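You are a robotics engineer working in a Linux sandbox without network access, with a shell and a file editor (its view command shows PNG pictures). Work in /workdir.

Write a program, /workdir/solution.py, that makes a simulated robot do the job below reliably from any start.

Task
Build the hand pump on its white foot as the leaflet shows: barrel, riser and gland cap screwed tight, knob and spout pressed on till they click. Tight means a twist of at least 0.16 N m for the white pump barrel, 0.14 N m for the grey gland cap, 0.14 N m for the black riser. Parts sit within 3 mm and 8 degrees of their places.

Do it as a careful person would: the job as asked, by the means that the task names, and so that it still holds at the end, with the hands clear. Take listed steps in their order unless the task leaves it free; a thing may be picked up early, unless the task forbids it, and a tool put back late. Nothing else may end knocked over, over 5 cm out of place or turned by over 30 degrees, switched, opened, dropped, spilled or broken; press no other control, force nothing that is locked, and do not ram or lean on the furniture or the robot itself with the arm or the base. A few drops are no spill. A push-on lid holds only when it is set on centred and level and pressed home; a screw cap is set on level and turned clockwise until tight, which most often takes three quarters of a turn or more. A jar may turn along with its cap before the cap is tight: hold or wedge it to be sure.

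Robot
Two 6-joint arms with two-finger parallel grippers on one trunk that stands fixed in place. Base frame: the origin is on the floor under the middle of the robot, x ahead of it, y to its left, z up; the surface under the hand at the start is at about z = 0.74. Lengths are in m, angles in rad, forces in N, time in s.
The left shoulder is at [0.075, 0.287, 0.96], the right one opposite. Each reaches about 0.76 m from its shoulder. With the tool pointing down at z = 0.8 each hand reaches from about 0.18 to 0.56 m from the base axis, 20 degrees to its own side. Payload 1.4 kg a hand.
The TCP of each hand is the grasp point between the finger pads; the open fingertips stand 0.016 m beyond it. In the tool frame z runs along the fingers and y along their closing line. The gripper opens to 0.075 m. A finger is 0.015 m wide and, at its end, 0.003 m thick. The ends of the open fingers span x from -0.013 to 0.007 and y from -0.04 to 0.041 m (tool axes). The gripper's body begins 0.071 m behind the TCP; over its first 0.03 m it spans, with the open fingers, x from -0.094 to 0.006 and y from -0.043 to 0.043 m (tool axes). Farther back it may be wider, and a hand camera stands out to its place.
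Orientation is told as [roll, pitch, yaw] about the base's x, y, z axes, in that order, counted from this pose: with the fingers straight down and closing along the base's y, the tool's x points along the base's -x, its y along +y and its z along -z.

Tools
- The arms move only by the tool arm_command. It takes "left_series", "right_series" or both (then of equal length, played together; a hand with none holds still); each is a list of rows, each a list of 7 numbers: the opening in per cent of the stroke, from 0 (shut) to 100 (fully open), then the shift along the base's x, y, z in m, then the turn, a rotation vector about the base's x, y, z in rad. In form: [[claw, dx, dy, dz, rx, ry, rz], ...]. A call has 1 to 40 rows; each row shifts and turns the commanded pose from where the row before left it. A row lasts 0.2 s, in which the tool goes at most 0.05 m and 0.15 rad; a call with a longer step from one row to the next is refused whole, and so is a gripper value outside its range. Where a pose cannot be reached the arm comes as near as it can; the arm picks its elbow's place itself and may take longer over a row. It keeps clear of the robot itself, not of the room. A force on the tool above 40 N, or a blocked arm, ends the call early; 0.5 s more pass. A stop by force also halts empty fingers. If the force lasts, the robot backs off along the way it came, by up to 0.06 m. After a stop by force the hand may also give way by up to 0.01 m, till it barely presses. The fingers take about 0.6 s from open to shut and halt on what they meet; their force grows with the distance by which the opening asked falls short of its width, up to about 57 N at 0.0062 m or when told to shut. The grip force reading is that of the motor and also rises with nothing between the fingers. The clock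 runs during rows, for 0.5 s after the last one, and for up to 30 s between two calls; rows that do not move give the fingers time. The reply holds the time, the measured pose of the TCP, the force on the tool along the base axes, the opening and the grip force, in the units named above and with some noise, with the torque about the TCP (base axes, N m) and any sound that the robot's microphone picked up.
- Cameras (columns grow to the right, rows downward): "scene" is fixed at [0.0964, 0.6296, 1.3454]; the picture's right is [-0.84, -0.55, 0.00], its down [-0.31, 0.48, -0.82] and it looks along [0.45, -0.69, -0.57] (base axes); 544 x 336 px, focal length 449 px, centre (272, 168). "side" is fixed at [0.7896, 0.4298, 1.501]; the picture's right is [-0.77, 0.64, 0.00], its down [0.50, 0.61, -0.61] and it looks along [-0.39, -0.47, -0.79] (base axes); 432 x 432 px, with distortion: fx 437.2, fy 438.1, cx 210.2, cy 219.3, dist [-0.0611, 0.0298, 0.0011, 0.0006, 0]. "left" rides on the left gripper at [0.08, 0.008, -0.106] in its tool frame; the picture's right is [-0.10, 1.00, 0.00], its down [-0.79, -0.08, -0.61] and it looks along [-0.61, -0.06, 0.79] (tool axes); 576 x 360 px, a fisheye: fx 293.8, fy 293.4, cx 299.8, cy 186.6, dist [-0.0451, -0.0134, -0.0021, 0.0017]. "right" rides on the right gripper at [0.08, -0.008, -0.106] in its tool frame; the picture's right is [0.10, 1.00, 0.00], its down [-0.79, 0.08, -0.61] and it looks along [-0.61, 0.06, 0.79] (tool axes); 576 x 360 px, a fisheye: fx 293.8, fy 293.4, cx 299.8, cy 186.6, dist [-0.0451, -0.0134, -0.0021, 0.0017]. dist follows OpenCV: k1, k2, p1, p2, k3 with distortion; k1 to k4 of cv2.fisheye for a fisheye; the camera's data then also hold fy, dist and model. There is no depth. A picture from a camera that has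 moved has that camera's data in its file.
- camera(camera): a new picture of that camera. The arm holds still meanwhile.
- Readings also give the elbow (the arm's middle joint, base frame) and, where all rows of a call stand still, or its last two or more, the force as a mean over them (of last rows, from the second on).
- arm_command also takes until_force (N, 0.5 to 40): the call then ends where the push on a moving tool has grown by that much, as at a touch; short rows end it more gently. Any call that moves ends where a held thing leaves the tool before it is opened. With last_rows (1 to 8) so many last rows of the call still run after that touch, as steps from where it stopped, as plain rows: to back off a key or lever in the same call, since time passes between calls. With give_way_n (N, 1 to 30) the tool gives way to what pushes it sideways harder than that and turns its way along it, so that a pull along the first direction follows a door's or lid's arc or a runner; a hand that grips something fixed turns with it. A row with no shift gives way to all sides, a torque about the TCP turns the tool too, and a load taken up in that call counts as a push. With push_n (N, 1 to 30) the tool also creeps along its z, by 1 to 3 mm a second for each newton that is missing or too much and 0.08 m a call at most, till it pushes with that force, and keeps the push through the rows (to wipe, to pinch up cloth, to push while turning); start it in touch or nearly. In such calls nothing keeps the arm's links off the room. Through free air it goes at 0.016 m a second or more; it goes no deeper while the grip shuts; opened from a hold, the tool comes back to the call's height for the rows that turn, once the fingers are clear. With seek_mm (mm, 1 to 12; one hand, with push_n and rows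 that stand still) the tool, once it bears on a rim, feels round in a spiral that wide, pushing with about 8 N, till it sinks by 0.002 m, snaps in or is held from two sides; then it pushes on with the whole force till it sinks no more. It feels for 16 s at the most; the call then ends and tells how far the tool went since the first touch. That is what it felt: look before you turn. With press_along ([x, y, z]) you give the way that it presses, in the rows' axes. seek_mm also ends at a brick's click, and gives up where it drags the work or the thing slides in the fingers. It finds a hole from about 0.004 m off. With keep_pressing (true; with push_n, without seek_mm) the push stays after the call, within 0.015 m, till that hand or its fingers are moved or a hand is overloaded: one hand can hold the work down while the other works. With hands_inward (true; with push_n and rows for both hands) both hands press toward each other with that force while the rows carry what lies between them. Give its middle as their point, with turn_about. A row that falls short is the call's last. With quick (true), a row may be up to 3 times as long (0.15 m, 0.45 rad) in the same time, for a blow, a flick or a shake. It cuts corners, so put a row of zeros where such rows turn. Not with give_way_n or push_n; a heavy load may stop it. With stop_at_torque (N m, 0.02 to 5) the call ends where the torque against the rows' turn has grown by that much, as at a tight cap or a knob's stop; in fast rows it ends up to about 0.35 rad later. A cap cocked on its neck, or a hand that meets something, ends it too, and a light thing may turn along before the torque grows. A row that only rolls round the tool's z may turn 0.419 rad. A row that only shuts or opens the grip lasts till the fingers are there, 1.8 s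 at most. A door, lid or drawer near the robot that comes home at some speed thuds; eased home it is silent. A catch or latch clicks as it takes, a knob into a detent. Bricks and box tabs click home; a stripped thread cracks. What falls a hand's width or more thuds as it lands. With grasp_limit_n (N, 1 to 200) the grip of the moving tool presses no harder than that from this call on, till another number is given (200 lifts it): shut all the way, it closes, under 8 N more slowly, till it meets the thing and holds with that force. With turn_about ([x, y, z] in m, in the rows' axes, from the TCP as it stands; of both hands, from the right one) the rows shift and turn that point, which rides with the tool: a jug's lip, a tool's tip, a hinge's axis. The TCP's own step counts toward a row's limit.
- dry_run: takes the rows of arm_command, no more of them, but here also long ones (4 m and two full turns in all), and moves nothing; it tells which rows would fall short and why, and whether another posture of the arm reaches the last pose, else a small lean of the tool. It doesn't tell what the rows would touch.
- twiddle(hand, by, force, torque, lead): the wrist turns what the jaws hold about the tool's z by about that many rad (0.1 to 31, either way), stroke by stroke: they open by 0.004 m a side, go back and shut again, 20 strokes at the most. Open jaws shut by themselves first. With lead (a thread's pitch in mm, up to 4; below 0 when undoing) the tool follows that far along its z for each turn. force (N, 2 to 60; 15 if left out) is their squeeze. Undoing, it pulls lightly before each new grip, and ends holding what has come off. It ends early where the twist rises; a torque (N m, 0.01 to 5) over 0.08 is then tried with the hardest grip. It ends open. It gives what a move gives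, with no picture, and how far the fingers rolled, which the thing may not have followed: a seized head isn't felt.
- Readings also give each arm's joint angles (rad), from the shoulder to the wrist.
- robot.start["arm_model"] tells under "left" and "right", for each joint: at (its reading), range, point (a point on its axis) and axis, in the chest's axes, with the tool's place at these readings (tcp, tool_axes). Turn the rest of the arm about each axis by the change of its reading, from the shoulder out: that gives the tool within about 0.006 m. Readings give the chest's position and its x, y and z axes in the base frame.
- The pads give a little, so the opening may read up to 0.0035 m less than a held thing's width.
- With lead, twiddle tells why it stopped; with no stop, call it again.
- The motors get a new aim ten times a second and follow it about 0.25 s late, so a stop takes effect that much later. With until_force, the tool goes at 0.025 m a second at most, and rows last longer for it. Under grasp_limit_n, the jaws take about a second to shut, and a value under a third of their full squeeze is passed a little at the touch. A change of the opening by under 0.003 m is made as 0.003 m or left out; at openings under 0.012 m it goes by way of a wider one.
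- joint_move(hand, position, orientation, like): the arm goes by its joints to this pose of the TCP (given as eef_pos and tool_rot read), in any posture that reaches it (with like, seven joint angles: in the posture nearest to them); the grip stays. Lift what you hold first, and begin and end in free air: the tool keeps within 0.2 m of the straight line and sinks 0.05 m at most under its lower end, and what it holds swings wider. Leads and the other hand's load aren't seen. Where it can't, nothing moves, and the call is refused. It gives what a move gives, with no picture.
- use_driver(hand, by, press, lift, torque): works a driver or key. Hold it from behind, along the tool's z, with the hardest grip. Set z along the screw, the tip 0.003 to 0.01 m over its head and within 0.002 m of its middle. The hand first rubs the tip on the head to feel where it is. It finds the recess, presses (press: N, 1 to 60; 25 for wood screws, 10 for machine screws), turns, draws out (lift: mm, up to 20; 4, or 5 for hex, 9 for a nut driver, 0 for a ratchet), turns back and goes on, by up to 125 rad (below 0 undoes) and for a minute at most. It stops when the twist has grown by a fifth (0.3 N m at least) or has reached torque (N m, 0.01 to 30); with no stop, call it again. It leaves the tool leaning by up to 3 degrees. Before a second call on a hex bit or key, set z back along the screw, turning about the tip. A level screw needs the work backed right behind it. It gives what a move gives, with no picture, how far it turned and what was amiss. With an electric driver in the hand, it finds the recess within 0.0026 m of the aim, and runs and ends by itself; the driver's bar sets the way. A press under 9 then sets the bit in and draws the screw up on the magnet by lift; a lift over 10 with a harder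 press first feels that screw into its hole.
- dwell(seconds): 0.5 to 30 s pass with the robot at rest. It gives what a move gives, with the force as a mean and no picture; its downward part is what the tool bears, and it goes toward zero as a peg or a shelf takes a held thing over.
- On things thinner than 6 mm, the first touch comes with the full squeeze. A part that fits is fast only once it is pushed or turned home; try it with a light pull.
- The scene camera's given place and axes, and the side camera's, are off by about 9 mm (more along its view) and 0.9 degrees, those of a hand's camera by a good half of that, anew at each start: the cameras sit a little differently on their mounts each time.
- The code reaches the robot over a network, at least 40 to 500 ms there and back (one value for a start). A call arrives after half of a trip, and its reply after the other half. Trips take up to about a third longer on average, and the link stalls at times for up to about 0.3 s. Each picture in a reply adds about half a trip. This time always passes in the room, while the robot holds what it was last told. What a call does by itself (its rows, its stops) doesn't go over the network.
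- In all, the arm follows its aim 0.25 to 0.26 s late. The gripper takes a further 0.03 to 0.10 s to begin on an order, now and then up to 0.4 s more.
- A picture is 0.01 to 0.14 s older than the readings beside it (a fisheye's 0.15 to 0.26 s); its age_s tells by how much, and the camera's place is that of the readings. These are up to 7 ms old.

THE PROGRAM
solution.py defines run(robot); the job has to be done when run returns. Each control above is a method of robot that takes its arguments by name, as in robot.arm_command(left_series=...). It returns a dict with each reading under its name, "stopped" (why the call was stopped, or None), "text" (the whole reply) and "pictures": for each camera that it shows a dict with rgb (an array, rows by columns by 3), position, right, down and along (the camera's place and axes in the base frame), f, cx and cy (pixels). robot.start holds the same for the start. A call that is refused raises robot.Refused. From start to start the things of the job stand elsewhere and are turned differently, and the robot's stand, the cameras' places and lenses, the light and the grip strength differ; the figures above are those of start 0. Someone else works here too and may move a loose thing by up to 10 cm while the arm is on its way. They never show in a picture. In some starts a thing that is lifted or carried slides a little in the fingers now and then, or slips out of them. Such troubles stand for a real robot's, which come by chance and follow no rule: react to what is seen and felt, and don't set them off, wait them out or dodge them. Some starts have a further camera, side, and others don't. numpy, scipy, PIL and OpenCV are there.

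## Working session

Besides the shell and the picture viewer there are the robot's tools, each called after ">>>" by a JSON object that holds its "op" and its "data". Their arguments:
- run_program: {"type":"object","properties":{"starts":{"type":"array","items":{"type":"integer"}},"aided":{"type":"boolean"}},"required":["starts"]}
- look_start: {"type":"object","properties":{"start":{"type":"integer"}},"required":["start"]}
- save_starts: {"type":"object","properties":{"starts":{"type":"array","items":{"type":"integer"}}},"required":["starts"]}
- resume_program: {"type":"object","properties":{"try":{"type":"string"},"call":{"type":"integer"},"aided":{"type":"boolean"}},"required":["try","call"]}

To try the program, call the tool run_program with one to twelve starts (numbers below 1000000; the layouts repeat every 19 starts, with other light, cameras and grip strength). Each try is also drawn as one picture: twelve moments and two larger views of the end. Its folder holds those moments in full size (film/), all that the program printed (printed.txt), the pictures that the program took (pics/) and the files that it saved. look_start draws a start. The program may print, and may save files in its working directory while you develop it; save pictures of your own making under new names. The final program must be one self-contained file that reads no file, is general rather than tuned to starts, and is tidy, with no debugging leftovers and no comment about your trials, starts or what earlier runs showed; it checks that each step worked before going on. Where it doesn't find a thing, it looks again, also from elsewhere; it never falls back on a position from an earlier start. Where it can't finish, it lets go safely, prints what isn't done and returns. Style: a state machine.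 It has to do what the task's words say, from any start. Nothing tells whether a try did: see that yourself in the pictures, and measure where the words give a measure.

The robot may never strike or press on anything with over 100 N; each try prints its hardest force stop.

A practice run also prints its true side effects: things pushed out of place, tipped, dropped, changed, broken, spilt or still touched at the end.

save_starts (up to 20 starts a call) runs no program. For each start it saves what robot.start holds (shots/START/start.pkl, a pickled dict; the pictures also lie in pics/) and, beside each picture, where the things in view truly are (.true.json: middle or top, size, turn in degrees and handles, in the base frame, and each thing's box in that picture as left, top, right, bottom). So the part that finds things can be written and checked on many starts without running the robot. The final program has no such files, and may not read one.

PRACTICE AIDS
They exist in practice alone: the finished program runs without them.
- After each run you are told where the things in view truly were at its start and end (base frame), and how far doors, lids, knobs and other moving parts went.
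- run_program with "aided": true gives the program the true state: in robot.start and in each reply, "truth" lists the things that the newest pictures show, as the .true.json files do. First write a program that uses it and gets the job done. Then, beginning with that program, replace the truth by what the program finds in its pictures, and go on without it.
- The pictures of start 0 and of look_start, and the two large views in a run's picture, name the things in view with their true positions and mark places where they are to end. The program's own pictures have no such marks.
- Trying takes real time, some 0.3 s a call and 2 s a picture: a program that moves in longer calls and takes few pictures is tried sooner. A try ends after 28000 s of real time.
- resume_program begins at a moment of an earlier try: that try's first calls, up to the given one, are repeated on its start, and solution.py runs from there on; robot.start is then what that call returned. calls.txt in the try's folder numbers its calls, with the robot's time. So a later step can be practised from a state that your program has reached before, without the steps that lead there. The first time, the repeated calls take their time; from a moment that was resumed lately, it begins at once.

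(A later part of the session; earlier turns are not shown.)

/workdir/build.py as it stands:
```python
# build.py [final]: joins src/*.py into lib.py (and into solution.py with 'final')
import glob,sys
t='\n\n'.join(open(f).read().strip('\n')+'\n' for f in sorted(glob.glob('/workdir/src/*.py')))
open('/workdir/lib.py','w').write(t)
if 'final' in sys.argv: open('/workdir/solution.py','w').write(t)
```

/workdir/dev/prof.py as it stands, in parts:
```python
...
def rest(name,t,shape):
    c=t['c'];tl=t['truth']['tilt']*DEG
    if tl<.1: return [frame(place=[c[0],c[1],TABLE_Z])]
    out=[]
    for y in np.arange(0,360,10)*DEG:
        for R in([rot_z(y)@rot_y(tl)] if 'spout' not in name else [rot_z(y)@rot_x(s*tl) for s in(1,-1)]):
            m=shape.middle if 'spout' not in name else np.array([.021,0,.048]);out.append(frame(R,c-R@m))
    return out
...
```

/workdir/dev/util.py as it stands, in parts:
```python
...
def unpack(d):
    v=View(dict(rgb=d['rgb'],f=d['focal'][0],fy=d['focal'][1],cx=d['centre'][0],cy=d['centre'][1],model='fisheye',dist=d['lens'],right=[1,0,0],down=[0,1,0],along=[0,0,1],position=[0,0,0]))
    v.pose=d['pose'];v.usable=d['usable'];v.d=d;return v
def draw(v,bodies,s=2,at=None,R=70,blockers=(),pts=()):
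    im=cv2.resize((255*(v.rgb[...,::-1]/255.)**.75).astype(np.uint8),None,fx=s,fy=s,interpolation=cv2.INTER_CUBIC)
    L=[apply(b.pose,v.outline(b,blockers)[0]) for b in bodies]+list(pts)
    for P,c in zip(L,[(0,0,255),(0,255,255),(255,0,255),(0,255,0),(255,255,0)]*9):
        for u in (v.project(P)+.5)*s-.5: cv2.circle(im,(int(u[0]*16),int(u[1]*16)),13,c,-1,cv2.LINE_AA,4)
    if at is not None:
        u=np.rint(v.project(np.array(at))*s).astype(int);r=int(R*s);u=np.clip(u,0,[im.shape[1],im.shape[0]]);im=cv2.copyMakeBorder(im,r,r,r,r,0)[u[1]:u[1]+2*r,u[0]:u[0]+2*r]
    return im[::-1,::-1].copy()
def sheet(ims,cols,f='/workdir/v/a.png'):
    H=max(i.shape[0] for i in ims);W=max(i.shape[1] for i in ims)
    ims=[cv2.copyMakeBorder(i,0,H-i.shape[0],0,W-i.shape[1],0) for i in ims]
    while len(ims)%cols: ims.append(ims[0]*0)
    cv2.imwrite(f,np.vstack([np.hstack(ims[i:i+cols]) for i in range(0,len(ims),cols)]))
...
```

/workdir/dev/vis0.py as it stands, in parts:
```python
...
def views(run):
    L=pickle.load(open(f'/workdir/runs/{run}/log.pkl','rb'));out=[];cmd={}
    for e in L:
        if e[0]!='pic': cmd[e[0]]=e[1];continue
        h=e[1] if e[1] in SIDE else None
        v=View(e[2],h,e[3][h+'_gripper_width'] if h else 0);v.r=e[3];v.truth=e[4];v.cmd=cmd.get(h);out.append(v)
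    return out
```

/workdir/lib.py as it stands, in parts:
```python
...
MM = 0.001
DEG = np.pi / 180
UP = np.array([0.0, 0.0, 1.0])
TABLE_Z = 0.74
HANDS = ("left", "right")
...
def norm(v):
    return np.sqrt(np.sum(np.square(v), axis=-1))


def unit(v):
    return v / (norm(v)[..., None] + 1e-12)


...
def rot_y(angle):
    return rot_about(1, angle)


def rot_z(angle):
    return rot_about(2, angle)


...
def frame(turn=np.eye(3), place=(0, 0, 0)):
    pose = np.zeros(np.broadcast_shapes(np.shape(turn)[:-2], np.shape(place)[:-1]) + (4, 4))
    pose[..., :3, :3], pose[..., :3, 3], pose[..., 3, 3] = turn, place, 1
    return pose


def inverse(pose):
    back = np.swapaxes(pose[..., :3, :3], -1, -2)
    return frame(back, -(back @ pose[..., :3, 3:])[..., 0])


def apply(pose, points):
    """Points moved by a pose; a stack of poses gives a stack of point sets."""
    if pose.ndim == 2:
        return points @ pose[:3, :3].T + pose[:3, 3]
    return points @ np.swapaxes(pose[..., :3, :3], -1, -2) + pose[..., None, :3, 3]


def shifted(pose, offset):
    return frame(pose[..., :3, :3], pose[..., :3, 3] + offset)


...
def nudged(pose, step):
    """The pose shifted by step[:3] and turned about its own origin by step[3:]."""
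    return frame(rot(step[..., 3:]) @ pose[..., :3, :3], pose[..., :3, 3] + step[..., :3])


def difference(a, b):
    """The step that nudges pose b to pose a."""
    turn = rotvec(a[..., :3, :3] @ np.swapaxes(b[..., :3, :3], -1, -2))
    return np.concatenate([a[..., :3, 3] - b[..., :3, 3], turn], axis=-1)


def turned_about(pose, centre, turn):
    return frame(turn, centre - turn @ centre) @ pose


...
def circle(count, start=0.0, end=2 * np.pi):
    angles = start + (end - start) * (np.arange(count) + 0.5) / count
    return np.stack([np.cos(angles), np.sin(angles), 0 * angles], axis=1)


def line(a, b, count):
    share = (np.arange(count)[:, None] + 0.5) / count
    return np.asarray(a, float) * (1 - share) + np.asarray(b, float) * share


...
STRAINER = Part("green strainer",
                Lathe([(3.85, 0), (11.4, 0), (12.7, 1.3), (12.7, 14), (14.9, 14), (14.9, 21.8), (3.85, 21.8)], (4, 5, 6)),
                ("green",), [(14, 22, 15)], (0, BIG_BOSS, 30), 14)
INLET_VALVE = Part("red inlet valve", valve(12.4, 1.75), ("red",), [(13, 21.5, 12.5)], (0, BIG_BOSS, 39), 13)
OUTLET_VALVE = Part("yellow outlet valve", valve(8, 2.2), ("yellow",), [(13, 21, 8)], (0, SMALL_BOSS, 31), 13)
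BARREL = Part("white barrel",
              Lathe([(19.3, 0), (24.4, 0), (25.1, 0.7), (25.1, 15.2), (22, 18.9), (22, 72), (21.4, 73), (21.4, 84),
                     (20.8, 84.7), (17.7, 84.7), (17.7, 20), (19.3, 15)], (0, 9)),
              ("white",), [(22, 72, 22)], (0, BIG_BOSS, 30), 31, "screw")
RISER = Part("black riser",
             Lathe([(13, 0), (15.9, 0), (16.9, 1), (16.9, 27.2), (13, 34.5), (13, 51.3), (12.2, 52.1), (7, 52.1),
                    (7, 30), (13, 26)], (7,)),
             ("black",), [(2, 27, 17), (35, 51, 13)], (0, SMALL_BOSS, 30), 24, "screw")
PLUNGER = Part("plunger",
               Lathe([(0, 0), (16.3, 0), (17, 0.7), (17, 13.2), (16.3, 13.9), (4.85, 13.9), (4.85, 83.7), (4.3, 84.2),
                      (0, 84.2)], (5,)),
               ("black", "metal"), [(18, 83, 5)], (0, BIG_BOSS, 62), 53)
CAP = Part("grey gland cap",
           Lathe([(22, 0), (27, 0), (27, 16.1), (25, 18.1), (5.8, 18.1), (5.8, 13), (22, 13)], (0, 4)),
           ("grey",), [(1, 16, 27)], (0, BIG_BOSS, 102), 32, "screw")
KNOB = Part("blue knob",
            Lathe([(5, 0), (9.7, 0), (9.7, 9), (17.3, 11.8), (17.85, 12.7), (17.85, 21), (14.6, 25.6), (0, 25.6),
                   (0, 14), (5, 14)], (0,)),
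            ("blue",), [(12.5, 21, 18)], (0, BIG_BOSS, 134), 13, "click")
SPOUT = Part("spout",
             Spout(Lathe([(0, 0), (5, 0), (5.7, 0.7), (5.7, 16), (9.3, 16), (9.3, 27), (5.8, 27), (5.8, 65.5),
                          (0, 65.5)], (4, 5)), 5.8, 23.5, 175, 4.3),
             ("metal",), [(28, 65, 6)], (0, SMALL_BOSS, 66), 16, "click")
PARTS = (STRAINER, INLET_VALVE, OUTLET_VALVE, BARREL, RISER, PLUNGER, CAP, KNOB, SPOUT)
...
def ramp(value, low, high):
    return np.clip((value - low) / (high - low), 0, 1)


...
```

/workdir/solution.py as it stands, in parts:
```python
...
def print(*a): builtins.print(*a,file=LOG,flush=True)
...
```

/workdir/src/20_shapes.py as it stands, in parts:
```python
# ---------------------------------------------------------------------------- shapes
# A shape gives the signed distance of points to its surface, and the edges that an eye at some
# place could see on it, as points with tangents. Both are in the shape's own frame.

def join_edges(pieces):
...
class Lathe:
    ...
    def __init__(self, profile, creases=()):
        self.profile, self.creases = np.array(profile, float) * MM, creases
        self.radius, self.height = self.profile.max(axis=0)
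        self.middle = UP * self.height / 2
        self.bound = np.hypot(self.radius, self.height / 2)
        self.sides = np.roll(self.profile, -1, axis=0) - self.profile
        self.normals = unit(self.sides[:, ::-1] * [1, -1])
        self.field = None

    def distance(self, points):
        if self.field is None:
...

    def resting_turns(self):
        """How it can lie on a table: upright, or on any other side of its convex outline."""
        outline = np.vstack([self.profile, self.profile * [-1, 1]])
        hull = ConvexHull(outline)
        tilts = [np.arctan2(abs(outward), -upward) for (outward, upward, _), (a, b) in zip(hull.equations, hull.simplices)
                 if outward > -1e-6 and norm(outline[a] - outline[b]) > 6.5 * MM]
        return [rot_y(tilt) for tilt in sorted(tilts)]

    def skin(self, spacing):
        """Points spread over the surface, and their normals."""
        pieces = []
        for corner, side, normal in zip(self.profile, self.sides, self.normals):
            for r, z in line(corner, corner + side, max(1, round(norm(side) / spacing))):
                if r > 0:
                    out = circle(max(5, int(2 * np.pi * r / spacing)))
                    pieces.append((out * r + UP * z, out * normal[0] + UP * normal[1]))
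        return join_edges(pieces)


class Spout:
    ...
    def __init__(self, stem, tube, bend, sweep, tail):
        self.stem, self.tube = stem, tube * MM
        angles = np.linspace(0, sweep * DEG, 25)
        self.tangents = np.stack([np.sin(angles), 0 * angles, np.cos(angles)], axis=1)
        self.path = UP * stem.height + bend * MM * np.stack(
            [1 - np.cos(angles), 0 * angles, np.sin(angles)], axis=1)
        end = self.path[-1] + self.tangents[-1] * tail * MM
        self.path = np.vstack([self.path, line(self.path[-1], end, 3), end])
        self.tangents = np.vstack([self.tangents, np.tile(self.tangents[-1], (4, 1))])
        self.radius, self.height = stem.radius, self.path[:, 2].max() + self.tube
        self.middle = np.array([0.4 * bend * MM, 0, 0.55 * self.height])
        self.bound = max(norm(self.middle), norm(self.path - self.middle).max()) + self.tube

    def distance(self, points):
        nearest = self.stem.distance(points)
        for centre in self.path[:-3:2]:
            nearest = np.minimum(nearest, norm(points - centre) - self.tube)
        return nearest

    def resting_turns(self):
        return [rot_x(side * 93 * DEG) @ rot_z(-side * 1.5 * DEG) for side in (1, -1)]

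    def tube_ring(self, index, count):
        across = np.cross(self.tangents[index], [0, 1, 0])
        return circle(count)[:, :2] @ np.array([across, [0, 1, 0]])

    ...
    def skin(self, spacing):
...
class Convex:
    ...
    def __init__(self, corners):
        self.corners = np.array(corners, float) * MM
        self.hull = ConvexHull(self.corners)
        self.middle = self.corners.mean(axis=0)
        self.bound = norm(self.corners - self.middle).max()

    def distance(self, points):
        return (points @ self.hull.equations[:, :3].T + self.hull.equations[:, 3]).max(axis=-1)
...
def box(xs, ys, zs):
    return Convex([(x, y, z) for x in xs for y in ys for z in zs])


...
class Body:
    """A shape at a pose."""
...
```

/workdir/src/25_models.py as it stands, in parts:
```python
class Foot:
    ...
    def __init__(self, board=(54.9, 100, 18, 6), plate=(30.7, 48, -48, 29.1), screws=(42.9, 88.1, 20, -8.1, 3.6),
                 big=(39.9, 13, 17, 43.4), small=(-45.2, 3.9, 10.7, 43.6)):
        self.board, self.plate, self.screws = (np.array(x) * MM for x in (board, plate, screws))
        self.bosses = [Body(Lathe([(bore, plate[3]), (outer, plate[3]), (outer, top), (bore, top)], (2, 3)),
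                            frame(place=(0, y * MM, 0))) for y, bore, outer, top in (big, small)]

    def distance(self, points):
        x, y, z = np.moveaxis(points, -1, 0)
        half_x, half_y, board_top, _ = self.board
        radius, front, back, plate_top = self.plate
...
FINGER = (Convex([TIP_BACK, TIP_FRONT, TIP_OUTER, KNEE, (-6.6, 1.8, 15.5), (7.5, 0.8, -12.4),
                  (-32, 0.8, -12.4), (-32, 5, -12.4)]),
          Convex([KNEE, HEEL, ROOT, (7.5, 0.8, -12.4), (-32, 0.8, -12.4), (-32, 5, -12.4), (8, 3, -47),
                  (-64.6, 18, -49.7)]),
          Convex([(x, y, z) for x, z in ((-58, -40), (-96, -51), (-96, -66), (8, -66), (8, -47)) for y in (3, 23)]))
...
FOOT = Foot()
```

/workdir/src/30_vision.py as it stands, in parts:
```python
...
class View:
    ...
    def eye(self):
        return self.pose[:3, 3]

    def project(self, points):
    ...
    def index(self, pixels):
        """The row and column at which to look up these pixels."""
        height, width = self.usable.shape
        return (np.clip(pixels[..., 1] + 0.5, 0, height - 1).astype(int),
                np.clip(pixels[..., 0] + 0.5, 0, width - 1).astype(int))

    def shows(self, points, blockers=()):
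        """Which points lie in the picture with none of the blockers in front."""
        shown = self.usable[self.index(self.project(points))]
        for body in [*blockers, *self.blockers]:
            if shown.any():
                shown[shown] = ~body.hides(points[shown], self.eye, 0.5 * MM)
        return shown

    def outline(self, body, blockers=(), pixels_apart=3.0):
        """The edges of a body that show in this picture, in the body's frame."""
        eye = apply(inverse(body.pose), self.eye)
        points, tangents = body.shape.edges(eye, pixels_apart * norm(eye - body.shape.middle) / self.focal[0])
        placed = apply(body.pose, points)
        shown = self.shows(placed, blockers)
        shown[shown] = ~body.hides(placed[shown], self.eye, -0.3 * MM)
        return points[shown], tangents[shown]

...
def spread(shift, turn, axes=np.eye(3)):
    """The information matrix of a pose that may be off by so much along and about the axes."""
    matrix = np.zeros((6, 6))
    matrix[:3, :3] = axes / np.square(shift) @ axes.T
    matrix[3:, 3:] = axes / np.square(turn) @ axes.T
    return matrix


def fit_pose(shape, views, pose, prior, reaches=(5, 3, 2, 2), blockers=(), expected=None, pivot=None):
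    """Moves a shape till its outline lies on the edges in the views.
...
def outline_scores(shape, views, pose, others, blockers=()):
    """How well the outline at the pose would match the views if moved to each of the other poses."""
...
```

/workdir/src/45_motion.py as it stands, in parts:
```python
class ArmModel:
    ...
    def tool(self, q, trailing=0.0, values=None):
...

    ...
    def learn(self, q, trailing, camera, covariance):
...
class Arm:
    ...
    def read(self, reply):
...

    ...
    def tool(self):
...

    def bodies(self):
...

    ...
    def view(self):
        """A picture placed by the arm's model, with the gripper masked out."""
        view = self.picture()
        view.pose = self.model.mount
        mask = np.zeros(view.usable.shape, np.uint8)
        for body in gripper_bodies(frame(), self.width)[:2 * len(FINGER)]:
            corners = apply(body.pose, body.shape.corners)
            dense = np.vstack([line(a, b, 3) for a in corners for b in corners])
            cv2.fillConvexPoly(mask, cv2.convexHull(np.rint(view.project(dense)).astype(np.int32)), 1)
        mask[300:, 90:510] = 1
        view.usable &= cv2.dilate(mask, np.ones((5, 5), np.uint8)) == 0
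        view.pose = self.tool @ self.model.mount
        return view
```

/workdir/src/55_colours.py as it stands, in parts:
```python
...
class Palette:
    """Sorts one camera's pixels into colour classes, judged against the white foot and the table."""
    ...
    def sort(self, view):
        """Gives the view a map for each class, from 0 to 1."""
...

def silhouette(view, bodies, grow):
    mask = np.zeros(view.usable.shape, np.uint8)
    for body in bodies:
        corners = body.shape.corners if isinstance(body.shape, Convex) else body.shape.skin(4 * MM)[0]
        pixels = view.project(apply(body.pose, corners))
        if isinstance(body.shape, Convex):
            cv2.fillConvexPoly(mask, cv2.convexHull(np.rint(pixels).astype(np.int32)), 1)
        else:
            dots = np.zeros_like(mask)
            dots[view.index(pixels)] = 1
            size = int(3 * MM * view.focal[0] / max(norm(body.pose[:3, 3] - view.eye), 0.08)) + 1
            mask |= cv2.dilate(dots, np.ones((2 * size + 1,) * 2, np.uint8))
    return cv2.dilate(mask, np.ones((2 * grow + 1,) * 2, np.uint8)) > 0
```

View /workdir/v/a.png

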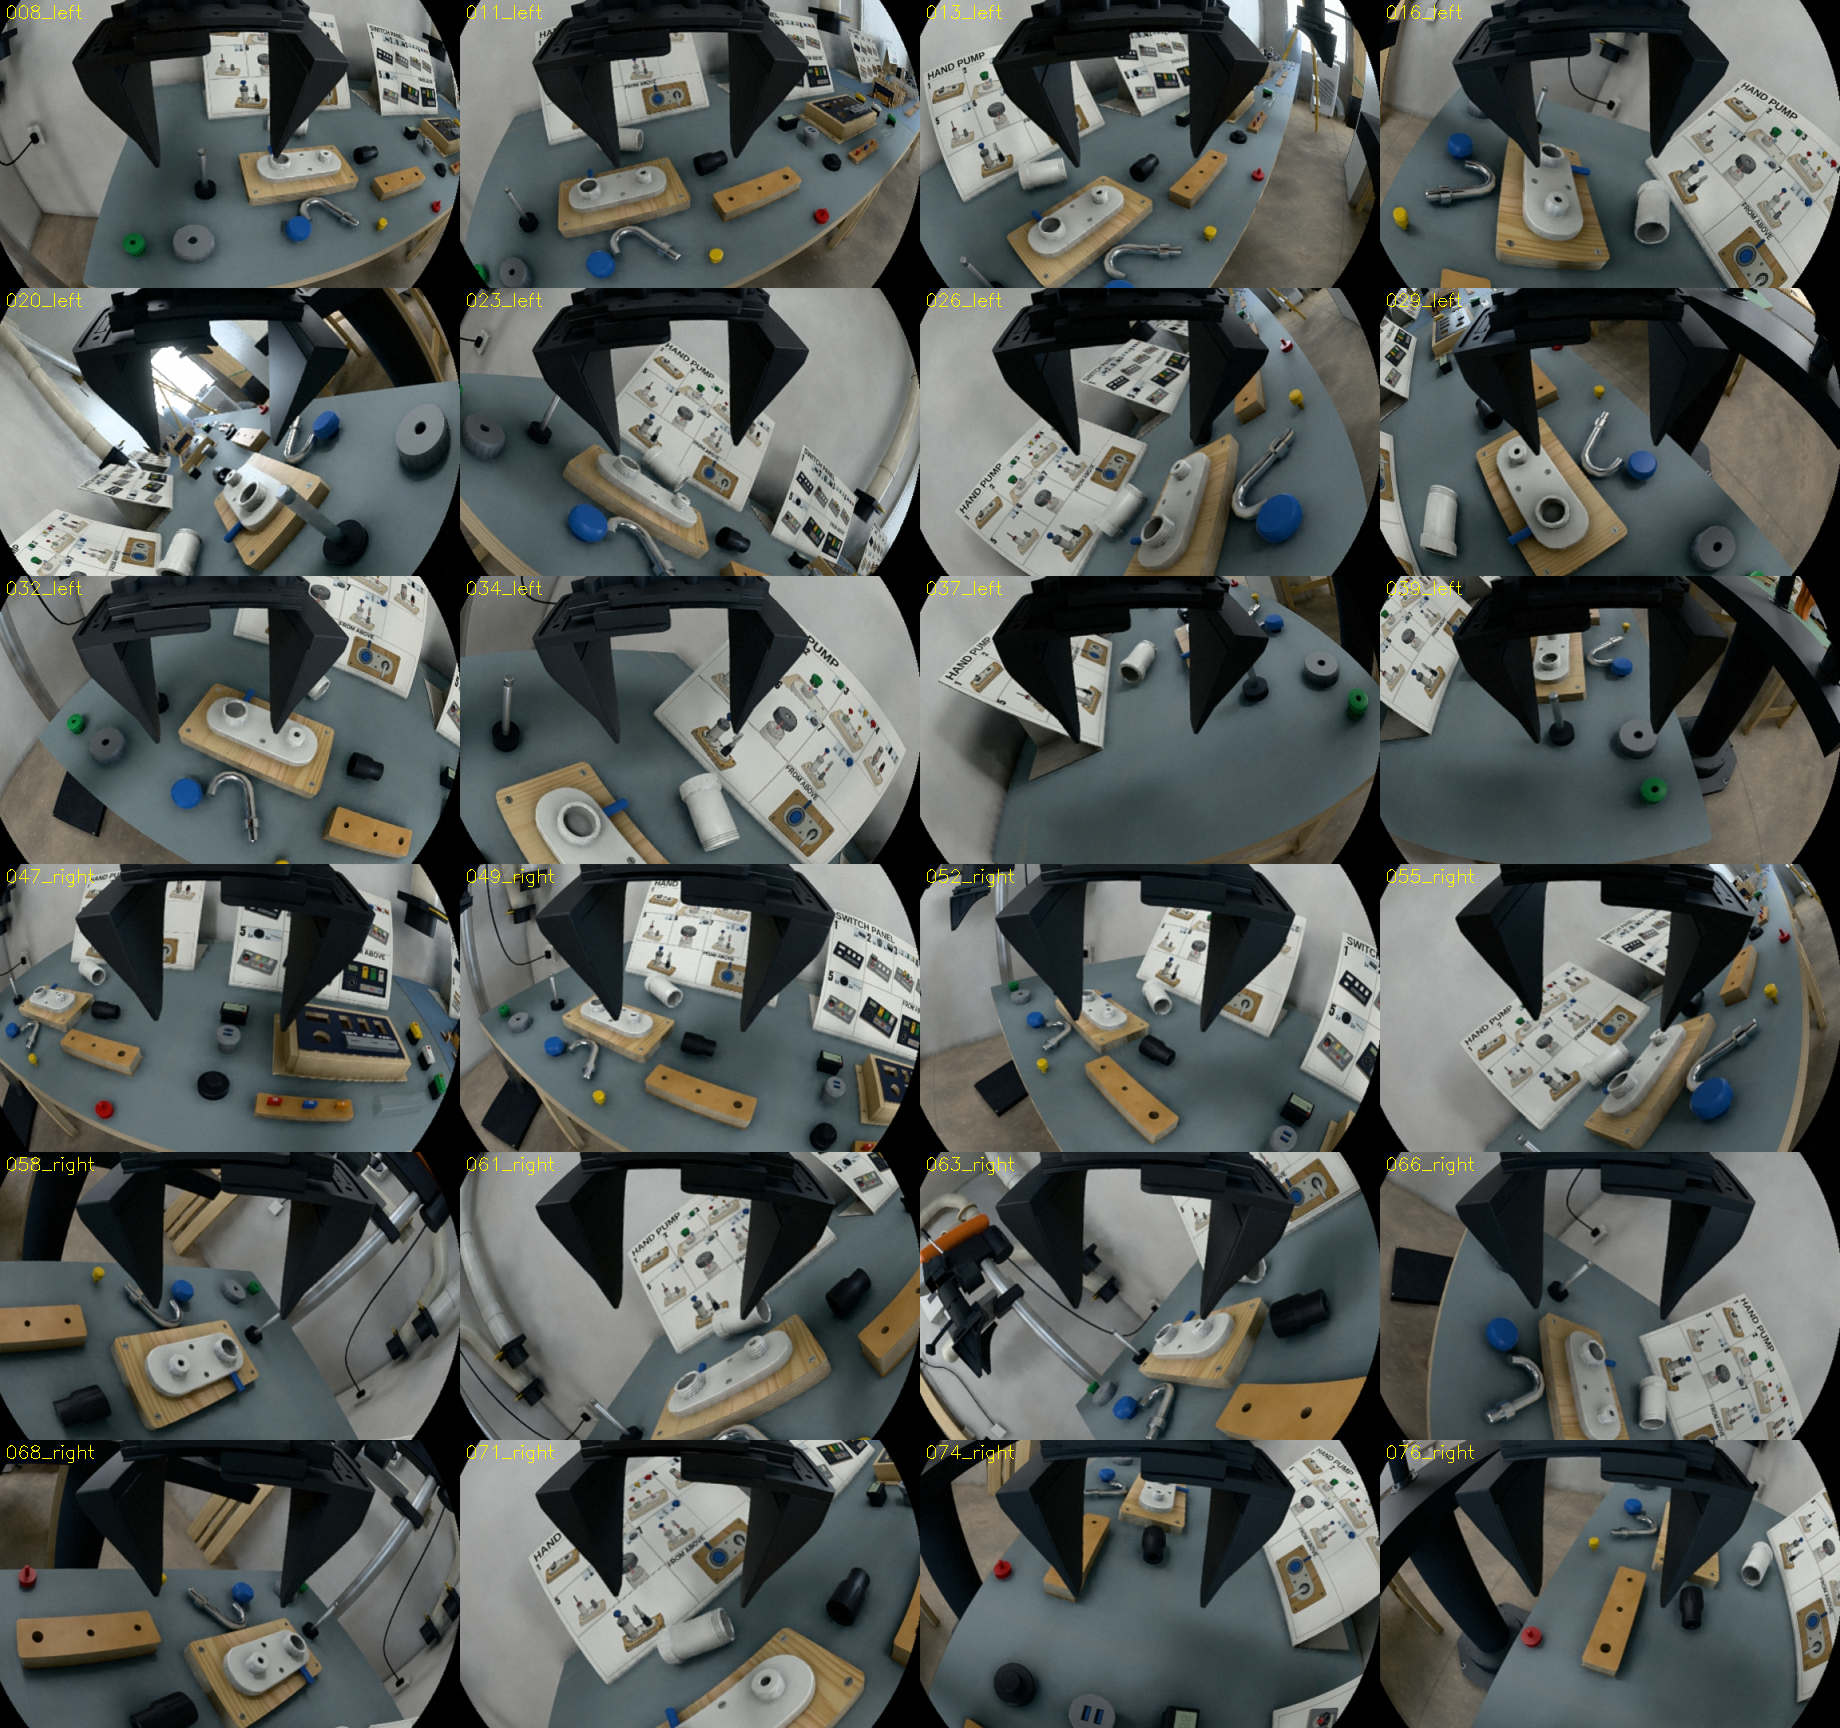

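```bash
cd /workdir && python - <<'E'
import re
def sub(f,a,b):
    t=open(f).read();assert t.count(a)==1,(f,a,t.count(a));open(f,'w').write(t.replace(a,b))
f='src/20_shapes.py'
sub(f,'''# A shape gives the signed distance of points to its surface, and the edges that an eye at some
# place could see on it, as points with tangents. Both are in the shape's own frame.
''','''# A shape gives the signed distance of points to its surface, the edges that an eye at some place
# could see on it, as points with tangents, and lumps: sets of points whose convex hulls cover it.
# All are in the shape's own frame.
''')
sub(f,'''        self.field = None

''','''        self.lumps = [np.vstack([circle(14) * r + UP * z for r, z in (corner, corner + side)])
                      for corner, side, normal in zip(self.profile, self.sides, self.normals) if normal[0] > 0.2]
        self.field = None

''')
a=open(f).read();i=a.index('    def resting_turns(self):\n        """How it can');j=a.index('    def skin(self, spacing):\n        """Points spread over the surface, and')
a=a[:i]+'''    def resting_turns(self):
        """How it can lie on a table: on either end, or on a side of its convex outline that has
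        the centre of its mass above it."""
        cells = np.mgrid[0:self.radius:0.5 * MM, 0:1, 0:self.height:0.5 * MM].reshape(3, -1).T
        centre = np.array([0, np.average(cells[:, 2], weights=cells[:, 0] * (self.distance(cells) <= 0))])
        outline = np.vstack([self.profile, self.profile * [-1, 1]])
        hull = ConvexHull(outline)
        tilts = [np.arctan2(outward, -upward) for (outward, upward, _), (a, b) in zip(hull.equations, outline[hull.simplices])
                 if outward > 0.1 and min((centre - a) @ unit(b - a), (centre - b) @ unit(a - b)) > MM]
        return [rot_y(tilt) for tilt in [0.0, *sorted(tilts), np.pi]]

'''+a[j:]
open(f,'w').write(a)
sub(f,'''norm(self.path - self.middle).max()) + self.tube
''','''norm(self.path - self.middle).max()) + self.tube
        self.lumps = stem.lumps + [np.vstack([self.path[i] + self.tube * self.tube_ring(i, 10) for i in (k, k + 4)])
                                   for k in range(0, len(self.path) - 4, 4)]
''')
sub(f,'''        self.bound = norm(self.corners - self.middle).max()
''','''        self.bound = norm(self.corners - self.middle).max()
        self.lumps = [np.vstack([self.corners] + [line(a, b, 2) for a in self.corners for b in self.corners])]
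''')
f='src/25_models.py'
sub(f,'''for y, bore, outer, top in (big, small)]
''','''for y, bore, outer, top in (big, small)]
        slab = box((-board[0], board[0]), (-board[1], board[1]), (0, board[2]))
        oval = np.vstack([circle(16) * plate[0] + [0, y, z] for y in plate[1:3] for z in (board[2], plate[3])])
        self.lumps = [*slab.lumps, oval * MM] + [apply(boss.pose, boss.shape.lumps[0]) for boss in self.bosses]
''')
f='src/55_colours.py'
a=open(f).read();a=a[:a.index('def silhouette')].rstrip()+'\n';open(f,'w').write(a)
f='src/30_vision.py'
sub(f,'''    def outline(self, body''','''    def silhouette(self, bodies, grow):
        """The pixels that the bodies cover, and those up to so many pixels away."""
        mask = np.zeros(self.usable.shape, np.uint8)
        for body in bodies:
            for lump in body.shape.lumps:
                placed = apply(body.pose, lump)
                placed = placed[unit(placed - self.eye) @ self.pose[:3, 2] > 0.2]
                if len(placed):
                    cv2.fillConvexPoly(mask, cv2.convexHull(np.rint(self.project(placed)).astype(np.int32)), 1)
        return cv2.dilate(mask, np.ones((2 * grow + 1,) * 2, np.uint8)) > 0

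    def outline(self, body''')
f='src/45_motion.py'
a=open(f).read();i=a.index('        view.pose = self.model.mount\n');
a=a[:i]+'''        view.pose = self.tool @ self.model.mount
        view.usable &= ~view.silhouette(self.bodies()[:2 * len(FINGER)], 2)
        view.usable[298:, 88:512] = False
        return view
'''
open(f,'w').write(a)
E
cat > src/60_finding.py <<'E'
# ---------------------------------------------------------------------------- finding the parts

CAMERA_DOUBT = np.diag(np.repeat([1.2 * MM, 0.3 * DEG], 3) ** 2)


@dataclass
class Sighting:
    """Where a part is, how firmly that is known, and how well the pictures bore it out."""
    pose: np.ndarray
    information: np.ndarray
    merit: float = 0.0
    count: int = 0


def resting(shift, turn):
    """The information about a thing that rests on the table, but may be shifted and turned on it."""
    return spread([shift, shift, 0.3 * MM], [0.4 * DEG, 0.4 * DEG, turn])


def colour_share(part, view, pose, blockers):
    """How much of the part's face has its colours in this view."""
    points, normals = apply(pose, part.skin), part.skin_normals @ pose[:3, :3].T
    points = points[np.sum(normals * unit(view.eye - points), axis=1) > 0.4]
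    points = points[::len(points) // 60 + 1]
    spots = view.index(view.project(points[view.shows(points, blockers)]))
    return np.max([view.classes[name][spots] for name in part.colours], axis=0).mean() / 255 if len(spots[0]) else 0.0


def measure(part, views, pose, information, blockers, reaches=(4, 3, 2, 2)):
    """Fits a part in each view by itself, since each camera is a little off, and merges the fits."""
    lever = frame(place=part.shape.middle)
    total, pull, merits, counts = information.copy(), np.zeros(6), [0.0], [0]
    for view in views:
        prior = np.linalg.inv(np.linalg.inv(information) + CAMERA_DOUBT)
        fit = fit_pose(part.shape, [view], pose, prior, reaches, blockers)
        if fit.count >= 12:
            merits.append(fit.support * min(1.0, 0.15 + 1.2 * colour_share(part, view, fit.pose, blockers)))
            counts.append(fit.count)
            if fit.support > 0.4:
                softened = np.linalg.inv(2 * np.eye(6) + fit.information @ CAMERA_DOUBT)
                total += softened @ fit.information
                pull += softened @ (fit.information + prior) @ difference(fit.pose @ lever, pose @ lever)
    pose = nudged(pose @ lever, np.linalg.solve(total, pull)) @ inverse(lever)
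    return Sighting(pose, total, np.dot(merits, counts) / max(sum(counts), 1), sum(counts))


def best_views(views, pose, part, blockers, most):
    """The views that show the most of a part at this pose."""
    points = apply(pose, part.skin[::len(part.skin) // 20])
    worth = np.array([view.shows(points, blockers).mean() ** 2 / norm(points.mean(axis=0) - view.eye) for view in views])
    return [views[i] for i in np.argsort(-worth)[:most] if worth[i] > max(0.35 * worth.max(), 0.3)]


def colour_matches(part, rest, views, hidden, cells):
    """Poses, the best first, at which a level cut through the resting part meets its colours."""
    step = norm(cells[1, 0] - cells[0, 0])
    reach = int((part.shape.bound + 12 * MM) / step)
    window = cells[:2 * reach + 1, :2 * reach + 1] - cells[reach, reach]
    heights = TABLE_Z + np.arange(5, 30, 2) * MM
    areas = [(Body(part.shape, rest).distance(window + UP * z) < MM).sum() for z in heights]
    height = np.average(heights, weights=(np.array(areas) / max(areas)) ** 6)
    share, seen = np.zeros(cells.shape[:2], np.float32), np.zeros(cells.shape[:2], np.float32)
    for view, mask in zip(views, hidden):
        points = cells * [1, 1, 0] + UP * height
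        spots = view.index(view.project(points))
        weight = (view.usable & ~mask)[spots] * ramp(norm(points - view.eye), 0.6, 0.3)
        share += weight * view.classes[part.colours[0]][spots] / 255
        seen += weight
    share /= seen + 0.1
    on_end = part.round and abs(rest[2, 2]) > 0.99
    yaws = np.arange(0, 360, 360 if on_end else 12) * DEG
    scores = []
    for yaw in yaws:
        inside = ndimage.binary_fill_holes(Body(part.shape, frame(rot_z(yaw)) @ rest).distance(window + UP * height) < MM)
        if part.round:
            inside = cv2.fillConvexPoly(0 * inside.astype(np.uint8), cv2.convexHull(np.argwhere(inside.T)), 1) > 0
        away = ndimage.distance_transform_edt(~inside) * step
        around = (away > 4 * MM) & (away < 11 * MM)
        scores.append(cv2.filter2D(share, -1, (inside / inside.sum() - 0.9 * around / around.sum()).astype(np.float32)))
    scores = np.array(scores)
    peaks = scores == ndimage.maximum_filter(scores, (9, 9, 9), mode="wrap")
    return sorted(((scores[k, i, j], frame(rot_z(yaws[k]), cells[i, j] * [1, 1, 0]) @ rest)
                   for k, i, j in np.argwhere(peaks & (scores > 0.15))), key=lambda match: -match[0])


def search_part(part, views, cells, bodies):
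    """The best sighting of a part that rests anywhere on these cells of the table, or None."""
    hidden = [view.silhouette(bodies + view.blockers, 2) for view in views]
    matches = [colour_matches(part, rest, views, hidden, cells)[:5] for rest in part.rests]
    bar = 0.55 * max([score for found in matches for score, _ in found], default=0)
    sightings = []
    for pose in [pose for found in matches for score, pose in found if score > bar]:
        middle = apply(pose, part.shape.middle)
        good = best_views(views, pose, part, bodies, 5)
        if not good or min(body.distance(apply(pose, part.skin[::5])).min() for body in bodies) < -8 * MM:
            continue
        yaws = (0,) if part.round and abs(pose[2, 2]) > 0.99 else np.arange(-15, 16, 5) * DEG
        others = np.array([shifted(turned_about(pose, middle, rot_z(yaw)), (x, y, 0)) for yaw in yaws
                           for x, y in np.mgrid[-9:10:1.5, -9:10:1.5].reshape(2, -1).T * MM])
        pose = others[outline_scores(part.shape, good, pose, others, bodies).argmax()]
        sightings.append(measure(part, good, pose, resting(2 * MM, 3 * DEG), bodies))
    return sorted(sightings, key=lambda sighting: -sighting.merit)
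E
python build.py && cat > dev/d1.py <<'E'
from util import *
import sys
def load(s):
    foot,log,M=pickle.load(open(glob.glob(f'/workdir/runs/010_start{s}/log.pkl')[0],'rb'))
    V=[];P={h:Palette() for h in HANDS}
    for d in log:
        v=unpack(d)
        if not d['ok'] or d['what']=='s': v.pose=M[d['hand']].tool(d['q'],d['tr'])@d['mount']
        P[d['hand']].learn(v,foot,[]);V.append(v)
    for v in V:P[v.d['hand']].sort(v)
    return foot,V,M
if __name__=='__main__':
  for s in map(int,sys.argv[1:]):
    foot,V,M=load(s)
    cells=apply(foot,np.mgrid[-.32:.32:.003,-.55:.45:.003,0:1].transpose(1,2,3,0)[:,:,0].reshape(-1,3)).reshape(214,-1,3)
    B=[Body(FOOT,foot)];out={};print('start',s)
    for p in (STRAINER,INLET_VALVE,OUTLET_VALVE,KNOB,BARREL,RISER,PLUNGER,CAP,SPOUT):
        t=time.time();S=search_part(p,V,cells,B)
        def d(x): return '%.2f/%d/%d(%d,%d)'%(x.merit,x.count,np.arccos(np.clip(x.pose[2,2],-1,1))/DEG,*(apply(inverse(foot)@x.pose,p.shape.middle)[:2]*1e3))
        print('  %-8s %.1fs n=%d'%(p.name[:8],time.time()-t,len(S)),*[d(x) for x in S[:4]])
        if S: B.append(Body(p.shape,S[0].pose));out[p.name]=S[0].pose
    pickle.dump(out,open(f'/workdir/dev/found{s}.pkl','wb'))
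E
cd dev && python -c "
from util import *
for p in PARTS: print(p.name,[round(np.arccos(np.clip(r[2,2],-1,1))/DEG) for r in p.rests])" && python d1.py 20 24
```

```text
green strainer [0, 80, 180]
red inlet valve [0, 52, 90, 180]
yellow outlet valve [0, 90, 135, 180]
white barrel [0, 93, 180]
black riser [0, 99, 180]
plunger [0, 100, 180]
grey gland cap [0, 90, 180]
blue knob [0, 57, 90, 180]
spout [93, 93]
start 20
  green st 1.4s n=4 0.70/299/0(-122,262) 0.55/277/179(-122,262) 0.32/294/80(-120,259) 0.29/310/80(-123,261)
  red inle 2.4s n=13 0.77/243/179(-169,-268) 0.57/154/51(-170,-270) 0.54/167/51(-166,-267) 0.45/190/89(-170,-269)
  yellow o 1.3s n=5 0.75/141/0(-152,-92) 0.36/189/135(-151,-90) 0.29/203/135(-150,-95) 0.28/200/135(-150,-95)
  blue kno 1.6s n=10 0.82/326/0(-119,43) 0.57/317/57(-118,41) 0.52/350/89(-118,43) 0.50/332/57(-118,45)
  white ba 1.9s n=15 0.51/392/92(203,-413) 0.47/330/93(202,-413) 0.38/442/179(257,-248) 0.38/469/93(233,96)
  black ri 1.3s n=13 0.42/239/99(63,-399) 0.34/262/99(69,-400) 0.26/330/99(-81,-388) 0.24/324/99(-82,-392)
  plunger  1.2s n=13 0.68/551/0(-16,164) 0.34/515/99(15,-178) 0.28/379/0(-84,-390) 0.26/151/180(-41,-511)
  grey gla 1.2s n=10 0.64/434/0(-118,183) 0.37/644/179(-117,183) 0.26/285/0(5,-404) 0.25/142/90(195,-485)
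  spout    1.5s n=7 0.46/708/93(-95,-16) 0.37/353/93(248,-229) 0.35/245/93(324,-371) 0.33/616/93(140,-24)
start 24
  green st 1.1s n=5 0.77/413/0(-4,-149) 0.44/368/179(0,-148) 0.41/389/80(-6,-150) 0.34/402/80(-4,-147)
  red inle 1.9s n=9 0.81/242/0(-145,1) 0.43/321/90(-146,2) 0.42/325/89(-146,0) 0.41/261/51(-142,-7)
  yellow o 1.4s n=8 0.75/157/89(-70,43) 0.48/233/134(-80,45) 0.46/230/90(-81,44) 0.44/230/179(-75,44)
  blue kno 1.5s n=8 0.79/195/0(134,239) 0.65/183/57(136,237) 0.58/191/57(135,241) 0.55/233/179(139,238)
  white ba 2.4s n=15 0.44/381/92(201,-418) 0.37/454/92(199,-420) 0.36/586/0(193,-281) 0.34/576/93(173,68)
  black ri 1.4s n=15 0.40/201/99(62,-395) 0.37/184/99(65,-384) 0.29/493/0(-109,-75) 0.27/258/99(-91,-381)
  plunger  1.4s n=14 0.71/454/0(109,54) 0.32/200/99(-87,-418) 0.28/317/0(-81,-393) 0.26/253/99(-96,-416)
  grey gla 1.2s n=8 0.68/390/0(-93,189) 0.42/578/179(-93,190) 0.21/525/90(-97,191) 0.20/585/90(-92,188)
  spout    1.3s n=5 0.47/605/93(87,-303) 0.34/544/93(179,-265) 0.27/533/93(77,-311) 0.25/640/93(70,-269)
```

```bash
cd /workdir/dev && cat > d2.py <<'E'
from d1 import *
COL=dict(table=(90,70,40),metal=(160,0,160),grey=(0,128,255),white=(255,255,255),black=(0,0,0),green=(0,255,0),red=(0,0,255),blue=(255,0,0),yellow=(0,255,255))
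def paint(v):
    im=np.full(v.rgb.shape,(60,110,110),np.float32)
    for k,c in COL.items():
        a=v.classes[k][...,None]/255.;im=im*(1-a)+a*np.array(c)
    return im.astype(np.uint8)[::-1,::-1]
if __name__=='__main__':
  ims=[]
  for a in sys.argv[1:]:
    s,*I=map(int,a.split(','));foot,V,M=load(s)
    for i in I: ims+=[draw(V[i],[],1),paint(V[i])]
  sheet(ims,4)
E
python d2.py 20,3,8,9,22 24,1,4,16,20
```

```text
(no output)
```

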